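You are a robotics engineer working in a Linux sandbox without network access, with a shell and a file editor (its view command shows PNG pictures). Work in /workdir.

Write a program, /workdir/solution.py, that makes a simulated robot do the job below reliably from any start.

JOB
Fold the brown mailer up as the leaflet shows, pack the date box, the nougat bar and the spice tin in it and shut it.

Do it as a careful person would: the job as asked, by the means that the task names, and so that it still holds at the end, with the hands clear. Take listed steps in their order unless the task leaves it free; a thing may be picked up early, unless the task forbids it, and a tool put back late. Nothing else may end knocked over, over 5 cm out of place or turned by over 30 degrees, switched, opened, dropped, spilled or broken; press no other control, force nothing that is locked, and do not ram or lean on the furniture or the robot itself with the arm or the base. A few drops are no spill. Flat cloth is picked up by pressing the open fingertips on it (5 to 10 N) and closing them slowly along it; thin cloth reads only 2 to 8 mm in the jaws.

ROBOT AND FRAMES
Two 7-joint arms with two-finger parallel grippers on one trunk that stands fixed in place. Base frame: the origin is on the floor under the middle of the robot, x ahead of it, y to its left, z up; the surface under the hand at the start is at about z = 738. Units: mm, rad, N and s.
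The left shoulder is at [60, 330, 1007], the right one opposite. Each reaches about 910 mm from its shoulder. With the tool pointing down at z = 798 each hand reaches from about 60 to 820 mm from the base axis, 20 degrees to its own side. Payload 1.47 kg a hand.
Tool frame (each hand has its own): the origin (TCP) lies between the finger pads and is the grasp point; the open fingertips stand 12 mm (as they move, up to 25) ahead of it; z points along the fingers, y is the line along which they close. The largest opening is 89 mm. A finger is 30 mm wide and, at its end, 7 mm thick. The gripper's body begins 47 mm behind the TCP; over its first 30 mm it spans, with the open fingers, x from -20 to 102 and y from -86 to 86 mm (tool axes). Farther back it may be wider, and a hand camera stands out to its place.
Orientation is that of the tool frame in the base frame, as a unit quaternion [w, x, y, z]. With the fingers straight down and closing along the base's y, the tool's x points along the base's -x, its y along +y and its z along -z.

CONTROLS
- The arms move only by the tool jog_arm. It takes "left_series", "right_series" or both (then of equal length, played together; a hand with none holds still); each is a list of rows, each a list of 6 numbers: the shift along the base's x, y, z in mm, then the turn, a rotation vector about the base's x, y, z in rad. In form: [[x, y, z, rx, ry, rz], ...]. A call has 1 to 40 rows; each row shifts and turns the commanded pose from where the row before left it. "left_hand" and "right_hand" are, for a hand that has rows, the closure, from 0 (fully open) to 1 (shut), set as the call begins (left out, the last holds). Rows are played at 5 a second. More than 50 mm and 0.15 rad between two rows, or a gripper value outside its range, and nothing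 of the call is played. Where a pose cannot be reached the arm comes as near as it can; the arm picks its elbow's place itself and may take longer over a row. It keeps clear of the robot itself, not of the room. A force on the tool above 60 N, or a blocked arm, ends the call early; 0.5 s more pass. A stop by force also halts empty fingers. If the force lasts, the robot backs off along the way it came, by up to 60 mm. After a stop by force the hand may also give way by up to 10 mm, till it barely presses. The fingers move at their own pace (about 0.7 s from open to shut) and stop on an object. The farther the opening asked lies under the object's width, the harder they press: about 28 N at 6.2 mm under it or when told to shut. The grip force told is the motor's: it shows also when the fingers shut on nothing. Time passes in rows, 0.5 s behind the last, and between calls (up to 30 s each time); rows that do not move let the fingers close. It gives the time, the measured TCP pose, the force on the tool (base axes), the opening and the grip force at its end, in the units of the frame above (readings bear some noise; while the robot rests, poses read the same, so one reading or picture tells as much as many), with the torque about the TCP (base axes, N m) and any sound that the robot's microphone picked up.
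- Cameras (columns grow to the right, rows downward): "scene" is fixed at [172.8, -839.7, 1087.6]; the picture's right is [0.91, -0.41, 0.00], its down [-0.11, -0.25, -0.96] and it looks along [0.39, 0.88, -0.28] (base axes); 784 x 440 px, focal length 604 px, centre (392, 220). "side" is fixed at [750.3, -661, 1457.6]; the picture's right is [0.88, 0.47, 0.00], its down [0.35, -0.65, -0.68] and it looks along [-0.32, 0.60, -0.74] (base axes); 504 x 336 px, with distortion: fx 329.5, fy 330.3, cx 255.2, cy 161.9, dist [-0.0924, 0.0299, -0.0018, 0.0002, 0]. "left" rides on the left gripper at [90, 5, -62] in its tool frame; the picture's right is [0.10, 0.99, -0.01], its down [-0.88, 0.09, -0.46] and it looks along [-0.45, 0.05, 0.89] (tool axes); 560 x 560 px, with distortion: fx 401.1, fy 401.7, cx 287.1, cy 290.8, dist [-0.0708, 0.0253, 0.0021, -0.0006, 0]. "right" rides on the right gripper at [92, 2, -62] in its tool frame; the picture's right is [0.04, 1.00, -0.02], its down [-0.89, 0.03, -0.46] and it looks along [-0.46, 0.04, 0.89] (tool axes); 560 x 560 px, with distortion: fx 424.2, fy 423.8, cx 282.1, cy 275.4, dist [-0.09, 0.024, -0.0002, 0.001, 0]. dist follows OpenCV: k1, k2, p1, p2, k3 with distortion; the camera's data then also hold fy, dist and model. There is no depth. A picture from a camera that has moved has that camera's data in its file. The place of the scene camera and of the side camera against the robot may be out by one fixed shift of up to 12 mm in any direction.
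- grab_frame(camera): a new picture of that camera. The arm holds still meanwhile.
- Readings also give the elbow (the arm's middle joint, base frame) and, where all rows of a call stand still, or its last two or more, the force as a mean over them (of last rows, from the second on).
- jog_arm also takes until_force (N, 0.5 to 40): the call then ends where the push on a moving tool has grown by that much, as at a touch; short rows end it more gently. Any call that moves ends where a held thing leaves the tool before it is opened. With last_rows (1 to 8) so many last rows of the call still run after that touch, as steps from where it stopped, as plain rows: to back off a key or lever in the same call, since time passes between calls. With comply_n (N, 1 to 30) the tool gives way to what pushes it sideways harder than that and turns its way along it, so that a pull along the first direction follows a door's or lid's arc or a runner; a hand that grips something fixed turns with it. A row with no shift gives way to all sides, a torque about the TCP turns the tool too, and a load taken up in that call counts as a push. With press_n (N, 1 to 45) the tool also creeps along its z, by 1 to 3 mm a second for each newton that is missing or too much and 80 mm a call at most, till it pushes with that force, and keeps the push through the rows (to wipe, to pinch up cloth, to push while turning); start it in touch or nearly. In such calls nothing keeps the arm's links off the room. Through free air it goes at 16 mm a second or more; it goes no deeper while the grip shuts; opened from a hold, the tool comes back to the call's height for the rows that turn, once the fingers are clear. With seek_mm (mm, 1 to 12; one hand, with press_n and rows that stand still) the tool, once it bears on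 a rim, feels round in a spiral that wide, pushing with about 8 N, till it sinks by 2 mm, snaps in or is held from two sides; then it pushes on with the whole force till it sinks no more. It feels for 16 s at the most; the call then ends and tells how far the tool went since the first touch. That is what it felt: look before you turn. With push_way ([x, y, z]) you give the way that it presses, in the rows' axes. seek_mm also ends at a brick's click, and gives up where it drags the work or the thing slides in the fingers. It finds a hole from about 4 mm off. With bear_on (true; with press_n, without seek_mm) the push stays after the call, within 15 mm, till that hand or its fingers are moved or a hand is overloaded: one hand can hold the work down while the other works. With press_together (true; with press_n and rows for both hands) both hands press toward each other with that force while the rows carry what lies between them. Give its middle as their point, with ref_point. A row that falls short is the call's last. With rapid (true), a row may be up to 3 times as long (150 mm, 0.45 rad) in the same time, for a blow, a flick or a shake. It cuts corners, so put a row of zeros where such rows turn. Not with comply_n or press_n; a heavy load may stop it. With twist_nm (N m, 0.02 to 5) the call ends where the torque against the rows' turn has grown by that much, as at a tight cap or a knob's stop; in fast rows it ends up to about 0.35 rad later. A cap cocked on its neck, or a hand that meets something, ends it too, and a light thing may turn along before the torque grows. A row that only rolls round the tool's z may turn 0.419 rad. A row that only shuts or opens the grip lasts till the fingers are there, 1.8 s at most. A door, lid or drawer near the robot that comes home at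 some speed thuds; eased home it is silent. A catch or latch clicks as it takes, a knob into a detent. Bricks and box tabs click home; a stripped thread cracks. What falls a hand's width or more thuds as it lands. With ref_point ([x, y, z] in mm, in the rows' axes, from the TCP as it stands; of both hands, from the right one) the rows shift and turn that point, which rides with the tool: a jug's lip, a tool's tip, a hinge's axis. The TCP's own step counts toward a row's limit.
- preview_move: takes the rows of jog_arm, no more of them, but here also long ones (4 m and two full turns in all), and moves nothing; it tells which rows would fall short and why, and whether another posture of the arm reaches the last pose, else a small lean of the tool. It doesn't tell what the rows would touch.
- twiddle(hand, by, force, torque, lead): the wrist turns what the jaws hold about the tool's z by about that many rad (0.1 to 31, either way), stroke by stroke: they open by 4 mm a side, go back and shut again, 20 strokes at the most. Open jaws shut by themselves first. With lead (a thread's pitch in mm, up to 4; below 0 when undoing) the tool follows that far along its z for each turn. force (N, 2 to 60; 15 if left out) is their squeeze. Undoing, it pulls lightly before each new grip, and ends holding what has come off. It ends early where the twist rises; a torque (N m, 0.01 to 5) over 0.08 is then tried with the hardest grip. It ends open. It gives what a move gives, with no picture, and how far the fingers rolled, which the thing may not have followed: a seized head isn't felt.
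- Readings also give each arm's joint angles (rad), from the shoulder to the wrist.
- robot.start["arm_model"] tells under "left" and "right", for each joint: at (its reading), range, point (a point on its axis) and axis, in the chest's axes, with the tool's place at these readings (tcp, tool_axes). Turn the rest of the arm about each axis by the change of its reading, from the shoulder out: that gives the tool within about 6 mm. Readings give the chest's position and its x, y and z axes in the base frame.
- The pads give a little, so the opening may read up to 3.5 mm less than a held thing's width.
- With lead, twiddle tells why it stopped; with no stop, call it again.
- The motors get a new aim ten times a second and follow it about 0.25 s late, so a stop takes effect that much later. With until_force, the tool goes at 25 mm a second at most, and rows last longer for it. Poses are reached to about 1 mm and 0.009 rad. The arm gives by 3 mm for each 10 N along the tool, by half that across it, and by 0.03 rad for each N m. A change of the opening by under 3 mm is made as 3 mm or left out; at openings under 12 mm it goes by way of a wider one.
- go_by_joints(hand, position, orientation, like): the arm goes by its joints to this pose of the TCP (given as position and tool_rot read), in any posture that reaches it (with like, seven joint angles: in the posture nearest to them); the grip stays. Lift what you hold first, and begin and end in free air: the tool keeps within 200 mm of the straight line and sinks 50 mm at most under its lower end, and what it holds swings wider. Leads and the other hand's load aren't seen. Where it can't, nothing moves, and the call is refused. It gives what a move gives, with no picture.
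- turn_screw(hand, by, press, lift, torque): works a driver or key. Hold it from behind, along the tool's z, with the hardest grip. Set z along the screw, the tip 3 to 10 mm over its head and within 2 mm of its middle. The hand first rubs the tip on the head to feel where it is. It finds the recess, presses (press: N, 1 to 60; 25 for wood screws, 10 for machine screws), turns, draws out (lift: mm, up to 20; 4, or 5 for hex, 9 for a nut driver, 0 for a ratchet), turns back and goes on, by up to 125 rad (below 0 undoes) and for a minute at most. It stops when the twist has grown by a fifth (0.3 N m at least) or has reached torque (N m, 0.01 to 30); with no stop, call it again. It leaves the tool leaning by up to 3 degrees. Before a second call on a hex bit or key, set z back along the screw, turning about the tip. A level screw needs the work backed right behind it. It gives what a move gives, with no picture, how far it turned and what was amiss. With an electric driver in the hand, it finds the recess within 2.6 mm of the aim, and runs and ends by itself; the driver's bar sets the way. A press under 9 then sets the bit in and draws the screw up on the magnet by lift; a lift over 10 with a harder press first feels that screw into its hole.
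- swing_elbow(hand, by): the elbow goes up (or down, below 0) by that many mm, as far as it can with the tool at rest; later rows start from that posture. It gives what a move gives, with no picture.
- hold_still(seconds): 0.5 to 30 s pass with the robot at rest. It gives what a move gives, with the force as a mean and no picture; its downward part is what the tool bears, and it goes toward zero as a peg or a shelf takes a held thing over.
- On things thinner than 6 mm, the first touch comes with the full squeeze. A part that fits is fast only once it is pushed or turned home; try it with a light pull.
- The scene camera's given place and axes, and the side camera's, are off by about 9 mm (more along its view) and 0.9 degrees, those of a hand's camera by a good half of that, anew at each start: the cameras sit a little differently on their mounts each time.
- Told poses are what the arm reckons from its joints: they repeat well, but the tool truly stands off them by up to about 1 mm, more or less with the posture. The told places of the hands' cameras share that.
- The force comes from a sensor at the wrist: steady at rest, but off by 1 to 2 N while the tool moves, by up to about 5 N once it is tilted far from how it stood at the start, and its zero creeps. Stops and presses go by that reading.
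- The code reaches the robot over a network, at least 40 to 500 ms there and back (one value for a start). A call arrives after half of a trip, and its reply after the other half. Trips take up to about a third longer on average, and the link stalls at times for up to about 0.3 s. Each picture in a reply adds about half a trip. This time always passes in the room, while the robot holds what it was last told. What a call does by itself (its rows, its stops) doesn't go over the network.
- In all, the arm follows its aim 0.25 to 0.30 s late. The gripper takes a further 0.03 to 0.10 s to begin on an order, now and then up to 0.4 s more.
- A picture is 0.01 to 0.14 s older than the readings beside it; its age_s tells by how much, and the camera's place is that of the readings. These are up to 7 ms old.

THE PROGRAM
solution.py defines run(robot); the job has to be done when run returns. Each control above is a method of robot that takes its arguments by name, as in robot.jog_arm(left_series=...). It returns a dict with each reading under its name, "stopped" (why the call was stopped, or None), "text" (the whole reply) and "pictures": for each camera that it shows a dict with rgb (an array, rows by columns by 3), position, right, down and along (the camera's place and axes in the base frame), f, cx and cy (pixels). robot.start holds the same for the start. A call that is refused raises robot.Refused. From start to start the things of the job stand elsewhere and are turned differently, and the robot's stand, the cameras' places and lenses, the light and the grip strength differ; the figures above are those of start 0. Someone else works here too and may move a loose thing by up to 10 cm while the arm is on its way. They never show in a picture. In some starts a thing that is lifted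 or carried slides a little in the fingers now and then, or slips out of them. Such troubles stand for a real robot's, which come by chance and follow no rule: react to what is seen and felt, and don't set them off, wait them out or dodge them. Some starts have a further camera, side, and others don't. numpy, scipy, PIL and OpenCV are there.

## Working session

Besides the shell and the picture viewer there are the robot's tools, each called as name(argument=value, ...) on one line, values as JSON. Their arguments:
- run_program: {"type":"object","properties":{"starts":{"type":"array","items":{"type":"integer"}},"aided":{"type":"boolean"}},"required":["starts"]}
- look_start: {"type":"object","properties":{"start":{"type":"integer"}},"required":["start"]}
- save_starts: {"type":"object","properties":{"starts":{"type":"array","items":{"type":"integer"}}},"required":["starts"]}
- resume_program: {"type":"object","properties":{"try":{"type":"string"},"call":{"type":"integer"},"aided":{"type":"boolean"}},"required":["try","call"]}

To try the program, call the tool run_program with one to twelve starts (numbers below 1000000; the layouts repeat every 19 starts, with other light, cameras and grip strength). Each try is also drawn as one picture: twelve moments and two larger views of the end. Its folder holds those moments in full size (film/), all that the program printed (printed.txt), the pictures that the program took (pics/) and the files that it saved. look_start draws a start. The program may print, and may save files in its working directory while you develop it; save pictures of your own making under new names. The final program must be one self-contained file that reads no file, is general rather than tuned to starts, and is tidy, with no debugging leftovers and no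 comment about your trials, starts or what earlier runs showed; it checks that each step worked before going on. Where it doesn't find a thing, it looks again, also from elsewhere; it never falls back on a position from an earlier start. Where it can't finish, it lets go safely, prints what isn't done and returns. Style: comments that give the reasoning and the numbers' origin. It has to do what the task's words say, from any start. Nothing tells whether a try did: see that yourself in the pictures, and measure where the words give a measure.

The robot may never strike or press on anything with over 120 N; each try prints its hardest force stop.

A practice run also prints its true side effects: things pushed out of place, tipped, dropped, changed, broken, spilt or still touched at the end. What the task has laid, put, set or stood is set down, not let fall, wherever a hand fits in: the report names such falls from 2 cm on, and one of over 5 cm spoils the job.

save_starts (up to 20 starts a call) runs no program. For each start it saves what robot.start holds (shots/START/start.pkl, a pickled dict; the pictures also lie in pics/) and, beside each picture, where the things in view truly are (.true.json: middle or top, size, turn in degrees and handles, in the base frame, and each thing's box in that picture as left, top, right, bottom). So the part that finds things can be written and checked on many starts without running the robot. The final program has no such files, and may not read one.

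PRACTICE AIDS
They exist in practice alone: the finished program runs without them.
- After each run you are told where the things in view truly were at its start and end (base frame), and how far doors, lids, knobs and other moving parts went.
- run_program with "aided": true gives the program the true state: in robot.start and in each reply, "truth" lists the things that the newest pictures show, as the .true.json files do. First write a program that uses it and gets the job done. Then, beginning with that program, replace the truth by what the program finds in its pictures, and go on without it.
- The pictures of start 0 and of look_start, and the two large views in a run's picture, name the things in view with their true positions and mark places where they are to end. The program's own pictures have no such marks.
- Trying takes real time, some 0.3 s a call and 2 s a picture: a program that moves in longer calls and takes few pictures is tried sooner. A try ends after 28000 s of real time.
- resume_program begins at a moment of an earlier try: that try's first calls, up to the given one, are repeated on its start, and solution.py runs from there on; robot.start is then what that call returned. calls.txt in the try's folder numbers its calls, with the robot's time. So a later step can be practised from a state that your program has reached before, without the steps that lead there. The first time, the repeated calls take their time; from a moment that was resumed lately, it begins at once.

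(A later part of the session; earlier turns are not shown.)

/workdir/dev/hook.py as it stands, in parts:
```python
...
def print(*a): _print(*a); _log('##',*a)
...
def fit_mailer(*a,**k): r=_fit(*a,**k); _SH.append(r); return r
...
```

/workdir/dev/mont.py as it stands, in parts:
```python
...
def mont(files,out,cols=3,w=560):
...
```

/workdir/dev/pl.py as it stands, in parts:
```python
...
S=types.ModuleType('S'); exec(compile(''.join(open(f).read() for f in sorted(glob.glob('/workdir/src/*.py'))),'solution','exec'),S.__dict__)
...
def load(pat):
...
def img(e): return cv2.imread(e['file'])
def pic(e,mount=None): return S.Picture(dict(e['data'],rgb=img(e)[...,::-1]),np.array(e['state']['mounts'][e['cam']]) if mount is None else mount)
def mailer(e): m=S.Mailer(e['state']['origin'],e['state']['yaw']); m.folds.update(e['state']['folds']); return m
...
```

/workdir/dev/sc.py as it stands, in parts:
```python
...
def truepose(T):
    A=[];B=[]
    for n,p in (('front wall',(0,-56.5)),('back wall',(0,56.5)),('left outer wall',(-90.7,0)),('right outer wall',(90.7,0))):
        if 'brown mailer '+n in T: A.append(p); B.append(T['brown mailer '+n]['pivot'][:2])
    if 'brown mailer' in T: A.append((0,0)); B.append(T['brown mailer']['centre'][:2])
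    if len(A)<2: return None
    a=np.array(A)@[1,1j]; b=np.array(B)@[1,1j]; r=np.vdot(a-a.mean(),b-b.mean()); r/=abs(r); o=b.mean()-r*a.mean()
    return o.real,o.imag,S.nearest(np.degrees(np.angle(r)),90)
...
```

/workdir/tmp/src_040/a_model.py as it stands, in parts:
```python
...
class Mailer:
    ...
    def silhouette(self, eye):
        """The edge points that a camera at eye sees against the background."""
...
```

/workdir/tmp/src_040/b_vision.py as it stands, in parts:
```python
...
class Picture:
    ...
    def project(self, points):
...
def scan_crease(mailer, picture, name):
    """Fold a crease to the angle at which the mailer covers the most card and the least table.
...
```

```bash
cd /workdir && grep "lower_\|lock_\|~\|==\|##" runs/051_start5/log.txt | cut -c1-140
```

```text
== 9 fold the right side wall (try 0) call 251 t581
      ~ F=73.1 B=74.6
      ~ F=73.5 B=74.5
      ~ F=79.5 B=79.9
 279 lower_inner_wall:1310 t623 L[88.4 0.2 4.4]F[-1 -2 13]w2.9/25 R[-82.8 -8.3 43.2]F[-0 0 3]w60.4/0.5 
      ~ LO=26.9 RFE=93.8 RO=88.6 RT=68.6 RI=54.6
 282 lower_inner_wall:1314 t625 L[88.2 0.2 4.3]F[-1 -2 13]w2.9/25 R[-72.0 -4.0 36.2]F[-0 0 1]w44.5/1.3 
      ~ F=80.7 LO=26.8 RO=87.8 RT=74.2 RI=53.3
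 285 lower_inner_wall:1314 t626 L[88.5 0.3 4.2]F[-0 -1 13]w2.9/24 R[-75.3 -3.9 20.0]F[1 0 2]w34.4/0.3 stopped in row 2 (right hand): the hel
      ~ F=80.8 LO=26.6 RO=89.4 RT=70.9 RI=77.8
 288 lower_inner_wall:1314 t628 L[88.5 0.3 4.2]F[-0 -1 13]w2.9/25 R[-75.8 -3.8 20.1]F[1 1 1]w34.4/0.3 
      ~ F=80.9 LO=26.6 RO=88.5 RT=71.3 RI=78.1
 291 lower_inner_wall:1314 t630 L[88.3 0.3 4.2]F[-0 -2 13]w2.9/24 R[-77.7 -4.3 8.3]F[2 2 -2]w34.8/1.3 
      ~ F=81.0 LO=26.3 RO=88.5 RT=70.0 RI=85.9
 294 lock_inner_wall:1324 t633 L[86.8 -0.1 3.9]F[-1 -1 14]w3.2/25 R[-87.7 -4.0 8.0]F[3 1 -0]w9.1/28 
      ~ F=81.8 LO=25.0 RO=90.0 RT=68.1 RI=111.9
 297 lock_inner_wall:1332/grip t636 L[87.0 0.8 3.4]F[-1 -1 13]w3.2/25 R[-87.7 -3.7 8.3]F[1 -0 -1]w13.7/0.6 
      ~ F=81.9 LO=25.0 RO=89.9 RT=65.1 RI=112.4
 300 lock_inner_wall:1334 t638 L[87.1 1.2 3.3]F[-2 0 14]w3.2/24 R[-88.0 35.0 27.8]F[1 0 1]w13.7/0.9 
      ~ B=82.5 LO=25.0 RO=90.0 RT=65.0 RI=113.0
 303 lock_inner_wall:1335 t642 L[87.5 1.0 3.2]F[-1 1 15]w2.9/25 R[-86.1 30.5 17.4]F[-1 2 5]w13.7/0.9 stopped in row 12 (right hand): touch
      ~ B=82.6 LO=24.8 RO=90.0 RT=66.4 RI=109.9
 306 lock_inner_wall:1336 t645 L[87.2 0.8 3.3]F[-2 -1 14]w3.2/25 R[-86.9 -3.7 21.6]F[1 0 0]w13.7/0.5 
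      ~ F=82.1 LO=24.3 RO=89.8 RT=65.6 RI=110.7
 309 lock_inner_wall:1340 t646 L[87.2 0.8 3.3]F[-1 -1 14]w3.2/24 R[-87.1 -3.3 8.0]F[1 0 0]w13.7/1 
      ~ F=82.1 LO=24.3 RO=89.9 RT=66.3 RI=110.9
 312 lock_inner_wall:1324 t649 L[88.6 0.3 3.4]F[1 -1 15]w3.2/24 R[-86.3 -3.2 7.4]F[2 1 -0]w9.1/28 
      ~ F=82.1 B=82.6 LO=24.3 RO=90.1 RT=66.3 RI=113.6
 315 lock_inner_wall:1332/grip t651 L[88.4 0.3 3.4]F[0 -1 15]w3.2/25 R[-87.5 -3.5 7.5]F[1 0 -0]w13.7/0.2 
      ~ F=82.1 B=82.6 LO=24.3 RO=90.0 RT=65.7 RI=112.9
 318 lock_inner_wall:1334 t654 L[87.4 0.9 3.5]F[-0 0 16]w3.2/25 R[-88.0 34.2 27.9]F[1 -1 1]w13.7/0.3 
      ~ B=82.5 LO=24.3 RO=90.0 RT=65.4 RI=113.2
 321 lock_inner_wall:1335 t657 L[87.8 0.9 3.4]F[-0 -1 14]w2.9/24 R[-86.0 30.9 18.3]F[-0 1 5]w13.1/0.4 stopped in row 12 (right hand): touch
      ~ B=82.6 LO=24.3 RO=89.8 RT=67.1 RI=109.5
 324 lock_inner_wall:1336 t660 L[87.3 0.7 3.5]F[-1 -1 13]w3.2/25 R[-87.3 -4.4 20.9]F[1 1 -0]w13.7/0.8 
      ~ F=82.2 LO=24.0 RO=89.8 RT=65.8 RI=110.7
 327 lock_inner_wall:1340 t662 L[87.3 0.7 3.5]F[-1 -1 14]w3.2/25 R[-87.5 -3.8 7.5]F[1 0 0]w13.1/0.9 
      ~ F=82.2 LO=24.0 RO=89.9 RT=66.8 RI=111.0
 330 lock_inner_wall:1324 t664 L[88.4 0.2 3.5]F[1 -1 16]w3.2/25 R[-86.3 -3.1 7.0]F[2 1 -0]w9.1/28 
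      ~ F=82.2 B=82.5 LO=24.0 RO=90.1 RT=66.8 RI=113.2
 333 lock_inner_wall:1332/grip t666 L[88.1 0.2 3.5]F[0 -0 16]w3.2/24 R[-87.4 -4.3 7.1]F[1 0 -1]w13.1/0.5 
      ~ F=82.2 LO=24.0 RO=90.0 RT=66.1 RI=112.2
 336 lock_inner_wall:1334 t669 L[87.5 1.0 3.2]F[-0 -0 14]w3.2/24 R[-87.9 33.9 27.3]F[1 -1 1]w13.7/1.1 
      ~ B=82.5 LO=24.0 RO=90.0 RT=65.8 RI=112.7
 339 lock_inner_wall:1335 t673 L[87.6 0.9 3.1]F[-0 0 16]w2.9/25 R[-85.2 30.3 17.8]F[-1 1 4]w13.1/0.8 stopped in row 12 (right hand): touch
      ~ B=82.5 LO=24.0 RO=89.7 RT=67.4 RI=108.1
 342 lock_inner_wall:1336 t676 L[87.2 0.7 3.2]F[-1 -1 14]w3.2/25 R[-87.5 -3.8 21.6]F[1 -0 -0]w13.7/0.9 
      ~ F=82.2 LO=23.8 RO=89.8 RT=65.8 RI=110.4
 345 lock_inner_wall:1340 t677 L[87.2 0.7 3.2]F[-1 -1 15]w3.2/25 R[-87.7 -3.5 7.7]F[1 -0 1]w13.1/1.1 
      ~ F=82.2 LO=23.8 RO=89.9 RT=66.7 RI=111.2
## Setback while trying to fold the right side wall: the side wall's tabs didn't click home
## dev stop
## end t685 real 306 cpu 3
```

```bash
cd /workdir
cat src/b_vision.py dev/pl.py dev/sc.py
```

```text
# ---------------------------------------------------------------------------------------------
# Seeing

# Length and width of each of the goods as it lies flat; they differ by some percent.
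GOODS = {"date box": (115, 46), "nougat bar": (95, 32), "spice tin": (52, 52)}
GOODS_HEIGHT = 18.0
# How much of a good must show its colour: green, pink, and the orange rim of the tin's pale lid.
COLOUR_SHARE = {"date box": 0.1, "nougat bar": 0.3, "spice tin": 0.03}

Good = namedtuple("Good", "centre yaw length width")


class Picture:
    """A hand camera's picture. mount is that camera's shift and turn against its told place."""

    def __init__(self, data, mount):
        self.position = np.array(data["position"], float)
        self.axes = np.array([data["right"], data["down"], data["along"]], float)
        self.focal = np.array([data["f"], data.get("fy", data["f"])], float)
        self.centre = np.array([data["cx"], data["cy"]], float) - 0.5
        self.dist = np.array(data.get("dist", np.zeros(5)), float)
        self.mount = mount
        # Ratios of the colour channels hardly change in shadow. The warmth of the blue table
        # is about -0.4, that of brown card +0.4.
        smooth = cv2.GaussianBlur(np.asarray(data["rgb"], np.float32), (0, 0), 0.7)
        red, green, blue = np.log(smooth + 6).transpose(2, 0, 1)
        self.warmth = red - blue
        bluest = self.warmth <= np.percentile(self.warmth, 20)
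        self.blue = self.warmth < min(0.42 * np.median(self.warmth[bluest]), -0.1)
        self.coloured = {"date box": np.minimum(green - red, green - blue) > 0.12,
                         "nougat bar": (red - green > 0.1) & (blue - green > -0.09),
                         "spice tin": (red - green > 0.25) & (red - blue > 0.45)}
        # Shadow and gloss make the table's colour paler but keep its hue. What has another hue,
        # or is both pale and bright, as a glossy carton is, lies on the table or beyond it.
        tint = (red - green) + 1j * (blue - green)
        tint /= np.median(tint.real[bluest]) + 1j * np.median(tint.imag[bluest]) + 1e-6
        bright = green > np.median(green[bluest]) + 0.35
        self.foreign = (tint.real < np.where(bright, 0.3, 0.1)) | (np.abs(tint.imag) > 0.45)

    @property
    def eye(self):
        return self.position + self.mount[:3] @ self.axes

    def project(self, points):
        local = (points - self.eye) @ (rotation(self.mount[3:]) @ self.axes).T
        depth = np.maximum(local[..., 2], 1.0)
        x, y = local[..., 0] / depth, local[..., 1] / depth
        k1, k2, p1, p2, k3 = self.dist
        r = x * x + y * y
        gain = 1 + r * (k1 + r * (k2 + r * k3))
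        gain = np.where(r < 1.5, gain, 10.0)   # the lens model holds only within the view
        bent = np.stack([x * gain + 2 * p1 * x * y + p2 * (r + 2 * x * x),
                         y * gain + p1 * (r + 2 * y * y) + 2 * p2 * x * y], -1)
        return bent * self.focal + self.centre

    def sample(self, image, points):
        """The image's values where these points show; NaN outside the picture."""
        pixels = self.project(points)
        return map_coordinates(np.asarray(image, np.float32), [pixels[..., 1], pixels[..., 0]],
                               order=1, cval=np.nan)

    def onto(self, pixels, z):
        """Where the rays of these pixels meet the level z."""
        bent = (np.reshape(pixels, (-1, 1, 2)) - self.centre) / self.focal
        straight = cv2.undistortPoints(bent, np.eye(3), self.dist)[:, 0]
        rays = np.c_[straight, np.ones(len(straight))] @ rotation(self.mount[3:]) @ self.axes
        eye = self.eye
        return eye[:2] + rays[:, :2] * (z - eye[2]) / np.minimum(rays[:, 2:], -0.05)


def contrast(picture, points, outward):
    """For each edge point, how much it has card inside and table outside, from -1 to 1."""
    inside, outside = (np.clip(picture.sample(picture.warmth, points + way * outward), -0.2, 0.3)
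                       for way in (-1, 1))
    return np.nan_to_num(inside - outside) / 0.5


def search_mailer(mailer, pictures, reach, swing):
    """Try places within reach (x, y) and turns within swing, coarse to fine; keep the best."""
    for step, turn_step in ((20, 10), (6, 3)):
        shifts = np.array([(x, y, 0) for x in np.arange(-reach[0], reach[0] + 1, step)
                           for y in np.arange(-reach[1], reach[1] + 1, step)])
        turns = np.arange(-swing, swing + 1, turn_step)
        scores = np.zeros((len(turns), len(shifts)))
        for picture in pictures:
            edge = mailer.silhouette(picture.eye)
            some = slice(None, None, max(1, len(edge.points) // 70))
            for row, turn in zip(scores, rotation(np.outer(turns, (0, 0, 1)))):
                points = (edge.points[some] - mailer.origin) @ turn.T + mailer.origin
                row += contrast(picture, points + shifts[:, None],
                                0.8 * step * edge.outward[some] @ turn.T).sum(1)
        best_turn, best_shift = np.unravel_index(scores.argmax(), scores.shape)
        mailer.origin += shifts[best_shift]
        mailer.yaw = nearest(mailer.yaw + turns[best_turn], 90)
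        reach, swing = (24, 24), 12


def find_edges(picture, edge, reach):
    """How far outward (mm) of each silhouette point the card ends; NaN where no end shows."""
    offsets = np.arange(-reach - 4, reach + 4.1, 0.5)
    profile = picture.sample(picture.warmth,
                             edge.points[:, None] + offsets[:, None] * edge.outward[:, None])
    seen = ~np.isnan(profile).any(1)
    profile = np.clip(np.nan_to_num(profile), -0.6, 0.5)
    level = uniform_filter1d(profile, 5, axis=1)
    at = (level[:, 5:-11] - level[:, 11:-5]).argmax(1) + 8
    rows = np.arange(len(at))
    card, ground = level[rows, at - 6], level[rows, at + 6]
    # The share of card colour in a window across the edge gives its place within the window.
    window = profile[rows[:, None], at[:, None] + np.arange(-4, 5)]
    share = (window - ground[:, None]) / np.maximum(card - ground, 0.01)[:, None]
    found = offsets[at] + 0.5 * (np.clip(share, 0, 1).sum(1) - 4.5)
    return np.where(seen & (card > 0.1) & (card - ground > 0.24), found, np.nan)


def fit_mailer(mailer, pictures, creases=(), mounts=(), tolerance=1.5):
    """Fit the mailer's place to the card's edges, and with it the named creases or the cameras'
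    mounts. Gives the share of the silhouette that was found within tolerance."""
    def apply(values):
        mailer.origin[:2], mailer.yaw = values[:2], values[2]
        rest = list(values[3:])
        for name in creases:
            mailer.folds[name] = rest.pop(0)
        for mount, part in zip(mounts, np.reshape(rest, (-1, 6))):
            mount[:] = part

    def misfit(values):
        apply(values)
        turns, shifts = mailer.frames()
        errors = []
        for picture, panel, flat, target, normal in matches:
            points = np.einsum("nij,nj->ni", turns[panel], flat) + shifts[panel]
            errors.append(np.sum((picture.project(points) - target) * normal, axis=1))
        return np.concatenate(errors + [(values - prior) / spread])

    # A weak pull toward the present values steadies whatever the pictures don't show.
    prior = np.concatenate([mailer.origin[:2], [mailer.yaw],
                            [mailer.folds[name] for name in creases], *mounts])
    spread = np.array([100.0] * 3 + [30.0] * len(creases)
                      + [10, 10, 10, 1, 1, 1] * len(mounts))
    leeway = np.array([np.inf] * 3 + [6.0] * len(creases) + [np.inf] * 6 * len(mounts))
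    values = prior
    for reach in (14, 7, 3):
        matches, in_view = [], 0
        for picture in pictures:
            edge = mailer.silhouette(picture.eye)
            in_view += np.isfinite(picture.sample(picture.warmth, edge.points)).sum()
            offset = find_edges(picture, edge, reach)
            ok = np.isfinite(offset)
            found = edge.points[ok] + offset[ok, None] * edge.outward[ok]
            target = picture.project(found)
            normal = picture.project(found + edge.outward[ok]) - target
            normal /= np.sum(normal ** 2, axis=1, keepdims=True)   # errors come out in mm
            matches.append((picture, edge.panel[ok], edge.flat[ok], target, normal))
        values = least_squares(misfit, values, bounds=(prior - leeway, prior + leeway),
                               loss="cauchy", f_scale=reach / 4, x_scale="jac", max_nfev=20).x
        errors = misfit(values)[:-len(prior)]
    return np.sum(np.abs(errors) < tolerance) / max(in_view, 40)


def shadow(mailer, picture):
    """The pixels that the mailer covers."""
    mask = np.zeros(picture.warmth.shape, np.uint8)
    for panel, turn, shift in zip(PANELS.values(), *mailer.frames()):
        corners = np.vstack([np.insert(panel.outline, 2, face * CARD / 2, 1) for face in (-1, 1)])
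        pixels = np.round(picture.project(corners @ turn.T + shift)).astype(np.int32)
        cv2.fillConvexPoly(mask, cv2.convexHull(pixels), 1)
    return mask > 0


def scan_crease(mailer, picture, name):
    """Fold a crease to the angle at which the mailer covers the most card and the least table.
    What is neither, the floor or a hand in front, counts a little against it. The floor is some
    0.3 less warm than card. Only the lid bends backward."""
    def score(angle):
        mailer.folds[name] = angle
        return evidence[shadow(mailer, picture)].sum() - abs(angle - expected)

    expected = mailer.folds[name]
    card = np.percentile(picture.warmth[shadow(mailer, picture)], 60)
    evidence = np.interp(picture.warmth - card, [-0.28, -0.2], [-0.4, 1])
    evidence[picture.blue] = -1
    mailer.folds[name] = max(np.arange(-60.0 if name == "lid" else 0.0, 101, 2), key=score)


def patches(picture, name):
    """Outlines of whatever stands out from the table and has some of that good's colour. A good
    that touches something else in the picture is told from it by its colour alone."""
    coloured = picture.coloured[name]
    for mask in (picture.foreign, coloured):
        mask = cv2.medianBlur(mask.astype(np.uint8), 3)
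        mask = cv2.morphologyEx(mask, cv2.MORPH_CLOSE, np.ones((3, 3), np.uint8))
        for contour in cv2.findContours(mask, cv2.RETR_LIST, cv2.CHAIN_APPROX_SIMPLE)[0]:
            hull = cv2.convexHull(contour)
            if cv2.contourArea(contour) > 300 and 1 < hull.min() and hull.max() < len(mask) - 2:
                if coloured[cv2.fillConvexPoly(0 * mask, hull, 1) > 0].mean() > COLOUR_SHARE[name]:
                    yield hull


def find_good(name, pictures, floor):
    """The patch that has that good's size best, if it lies on the table at the level floor."""
    best, best_error = None, 1.0
    for picture in pictures:
        for hull in patches(picture, name):
            # The patch shows the top and some sides. What it covers both at the level of the
            # top and at that of the foot is the footprint.
            foot, top = (picture.onto(hull, z).astype(np.float32)
                         for z in (floor + 1, floor + GOODS_HEIGHT))
            area, footprint = cv2.intersectConvexConvex(foot, top)
            if area < 500:
                continue
            centre, (length, width), yaw = cv2.minAreaRect(footprint)
            if length < width:
                length, width, yaw = width, length, yaw + 90
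            slant = np.linalg.norm(centre - picture.eye[:2]) / (picture.eye[2] - floor)
            error = (abs(length / GOODS[name][0] - 1) / 0.35 + abs(width / GOODS[name][1] - 1) / 0.6
                     + 0.2 * slant)
            round_it = np.c_[centre + (length / 2 + 12) * np.c_[cos_sin(np.arange(0, 360, 10))],
                             np.full(36, floor)]
            on_table = np.mean(picture.sample(picture.foreign, round_it) < 0.5) > 0.3
            if error < best_error and on_table:
                best, best_error = Good(np.array(centre), yaw, length, width), error
    return best

"""load pictures of a run"""
import pickle,glob,cv2,numpy as np,sys,types
S=types.ModuleType('S'); exec(compile(''.join(open(f).read() for f in sorted(glob.glob('/workdir/src/*.py'))),'solution','exec'),S.__dict__)
from mont import mont
def load(pat):
    out=[]
    for d in sorted(glob.glob('/workdir/runs/'+pat+('' if '_' in pat else '*'))):
        try: L=pickle.load(open(d+'/pics.pkl','rb'))
        except Exception: continue
        fs=sorted(glob.glob(d+'/pics/*.png'),key=lambda f:int(f.split('/')[-1].split('_')[0]))[-len(L):]
        for e,f in zip(L,fs):
            assert f.endswith(e['cam']+'.png'),(f,e['cam']); e['file']=f; e['run']=d.split('/')[-1]; e['T']={t['name']:t for t in e['truth'] or []}; out.append(e)
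    return out
def img(e): return cv2.imread(e['file'])
def pic(e,mount=None): return S.Picture(dict(e['data'],rgb=img(e)[...,::-1]),np.array(e['state']['mounts'][e['cam']]) if mount is None else mount)
def mailer(e): m=S.Mailer(e['state']['origin'],e['state']['yaw']); m.folds.update(e['state']['folds']); return m
def tag(e,im=None):
    im=img(e) if im is None else im; cv2.putText(im,'%s #%d %s'%(e['run'],e['n'],e['who'].split(':')[0]),(4,22),0,.7,(0,255,255),2); return im
if __name__=='__main__':
    L=load(sys.argv[1]); ns=sys.argv[4:]
    mont([tag(e) for e in L if not ns or str(e['n']) in ns or any(not n.isdigit() and n in e['who'] for n in ns)],'/workdir/tmp/m.png',int(sys.argv[2]),int(sys.argv[3]))
"""evaluate the crease scan on the saved looks: sc.py RUNPAT..."""
import sys,json,os; sys.path.insert(0,'/workdir/dev')
from pl import *
from copy import deepcopy
from collections import defaultdict
TN={'front':'front wall','back':'back wall','lid':'lid','tuck':'tuck flap'}
for h in S.HANDS:
    for a,b in (('front ear',)*2,('back ear',)*2,('wing','lid wing'),('outer','outer wall'),('top','wall top'),('inner','inner wall')): TN[f'{h} {a}']=f'{S.OTHER[h]} {b}'
CR={3:['front'],4:['back'],5:['front','back'],6:['right front ear','right back ear'],7:['left front ear','left back ear'],8:['back','left outer'],9:['back','right outer'],10:['left outer'],11:['tuck','left wing'],12:['right wing','lid'],16:['lid']}
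def truepose(T):
    A=[];B=[]
    for n,p in (('front wall',(0,-56.5)),('back wall',(0,56.5)),('left outer wall',(-90.7,0)),('right outer wall',(90.7,0))):
        if 'brown mailer '+n in T: A.append(p); B.append(T['brown mailer '+n]['pivot'][:2])
    if 'brown mailer' in T: A.append((0,0)); B.append(T['brown mailer']['centre'][:2])
    if len(A)<2: return None
    a=np.array(A)@[1,1j]; b=np.array(B)@[1,1j]; r=np.vdot(a-a.mean(),b-b.mean()); r/=abs(r); o=b.mean()-r*a.mean()
    return o.real,o.imag,S.nearest(np.degrees(np.angle(r)),90)
if __name__=='__main__':
  R=defaultdict(list); PE=defaultdict(list)
  for pat in sys.argv[1:]:
   for e in load(pat):
    st=json.load(open('/workdir/runs/'+e['run']+'/states.json')); step=max([int(k) for k,v in st.items() if v['call']<e['n']])
    if step<3 or e['who'].split(':')[0] in('take_hold','slid','survey'): continue
    m0=mailer(e); p=pic(e); c=m0.from_base(p.eye); view='A' if abs(c[0])<100 else 'B' if abs(c[0])<270 else 'F'
    if step>10: m0.folds['back']=90
    if step==16 and '17' in e['run']: m0.folds.update(lid=-37,tuck=73)
    m=deepcopy(m0)
    for cr in CR.get(step,[]) if view!='F' else []:
        if step in(11,12) and (view=='A')!=('wing' in cr): continue
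        S.fit_mailer(m,[p]); S.scan_crease(m,p,cr); t=e['T'].get('brown mailer '+TN[cr],{}).get('now')
        R[cr.split()[-1]].append('%.0f'%m.folds[cr]+('' if t is None else '(%.0f)'%t))
    sh=S.fit_mailer(m,[p],[w for w in('front','back') if 5<m.folds[w]<85]); tp=truepose(e['T'])
    if tp: PE[e['run']].append([*(np.r_[m.origin[:2],m.yaw]-tp),sh])
  for k,v in R.items(): print(k,*v)
  for k,v in PE.items(): v=np.array(v); print(k,'rms',np.sqrt((v[:,:3]**2).mean(0)).round(2),'max',abs(v[:,:3]).max(0).round(1),'share min/med',v[:,3].min().round(2),np.median(v[:,3]).round(2))
```

```bash
cd /workdir && cat > tmp/q.py <<'E'
import sys; sys.path.insert(0,'dev')
from sc import *
ims=[]
for r in ['039_start17','039_start3','040_start0','040_start5','040_start10','046_start5','048_start5','051_start5']:
    for e in load(r):
        if e['truth'] and any(k in e['who'] for k in ('start_side','roll_inner')) and 'brown mailer front wall' in e['T']:
            g=lambda n:e['T'].get('brown mailer '+n,{}).get('now',np.nan)
            m=mailer(e); p=pic(e); m.folds.update(front=86,back=86); h=e['cam']
            S.fit_mailer(m,[p]); S.scan_crease(m,p,h+' outer'); sh=S.fit_mailer(m,[p],['front','back'])
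            print(r,e['n'],h,'true %.1f %.1f err %.1f %.1f'%(g('front wall'),g('back wall'),m.folds['front']-g('front wall'),m.folds['back']-g('back wall')),(np.r_[m.origin[:2],m.yaw]-truepose(e['T'])).round(1),round(sh,2))
            if r[:3] in('048','051') or e['n'] in(200,274):
                im=img(e); ed=m.silhouette(p.eye)
                for q in p.project(ed.points): cv2.circle(im,tuple(int(round(v)) for v in q),1,(0,255,255),-1)
                ims.append(im)
mont(ims,'tmp/m.png',2,1100)
E
python tmp/q.py
```

```text
039_start17 200 left true 90.0 90.3 err 0.4 -0.9 [-0.6  0.1 -0.3] 0.82
039_start17 225 right true 87.9 89.7 err 0.1 -0.6 [-0.3  0.4 -0.2] 0.75
039_start17 254 left true 88.1 91.0 err -0.2 0.2 [-1.7  1.6 -0.5] 0.69
039_start3 203 left true 89.1 89.4 err 0.5 -0.9 [-0.6  0.6 -0.2] 0.85
039_start3 228 right true 87.0 89.4 err -0.4 -0.7 [-0.8  0.7 -0.1] 0.78
039_start3 257 left true 88.0 90.7 err -0.2 -0.6 [-1.1  0.3 -0.4] 0.77
040_start0 256 left true 86.2 88.8 err 0.6 -0.6 [-0.4  0.1 -0.4] 0.8
040_start0 281 right true 89.9 89.3 err -0.2 -0.6 [-1.   0.  -0.2] 0.77
040_start0 310 left true 91.1 90.9 err -0.2 -0.4 [-1.5  1.2 -0.5] 0.81
040_start5 240 left true 88.2 89.4 err 0.4 -0.9 [-0.3  1.5 -0.3] 0.87
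040_start5 265 right true 87.7 90.2 err -0.2 -1.0 [0.3 0.8 0. ] 0.79
040_start5 297 right true 84.0 87.3 err -0.7 -0.5 [-0.4  0.7 -0. ] 0.63
040_start5 299 right true 84.0 87.3 err -0.4 -0.4 [-0.2  1.7  0.3] 0.62
040_start5 301 right true 84.2 87.4 err -1.1 0.0 [-0.6 -1.7 -0. ] 0.62
040_start5 318 right true 86.1 88.0 err -0.3 -0.5 [-0.5 -0.5  0.1] 0.62
040_start10 249 left true 88.3 88.8 err 0.1 -0.1 [ 0.3  0.2 -0.2] 0.87
040_start10 274 right true 90.9 87.3 err -0.6 0.0 [-0.1 -0.3  0.2] 0.75
040_start10 327 right true 87.4 86.2 err -1.1 0.1 [-0.3 -0.1  0.2] 0.57
040_start10 329 right true 87.5 86.4 err -0.5 -0.1 [-0.4  0.8  0.2] 0.58
040_start10 362 right true 91.5 89.3 err 0.3 -1.0 [ 0.6 -1.8 -0. ] 0.59
046_start5 269 right true 86.3 89.9 err -0.2 -1.1 [-0.2  0.9  0.1] 0.79
048_start5 273 right true 85.8 85.5 err 0.3 -1.2 [ 0.2  0.7 -0.2] 0.77
051_start5 268 right true 79.5 80.2 err 0.5 -0.2 [0.2 0.5 0. ] 0.7
051_start5 270 right true 79.6 80.2 err 0.4 -0.2 [0.1 0.7 0. ] 0.73
```

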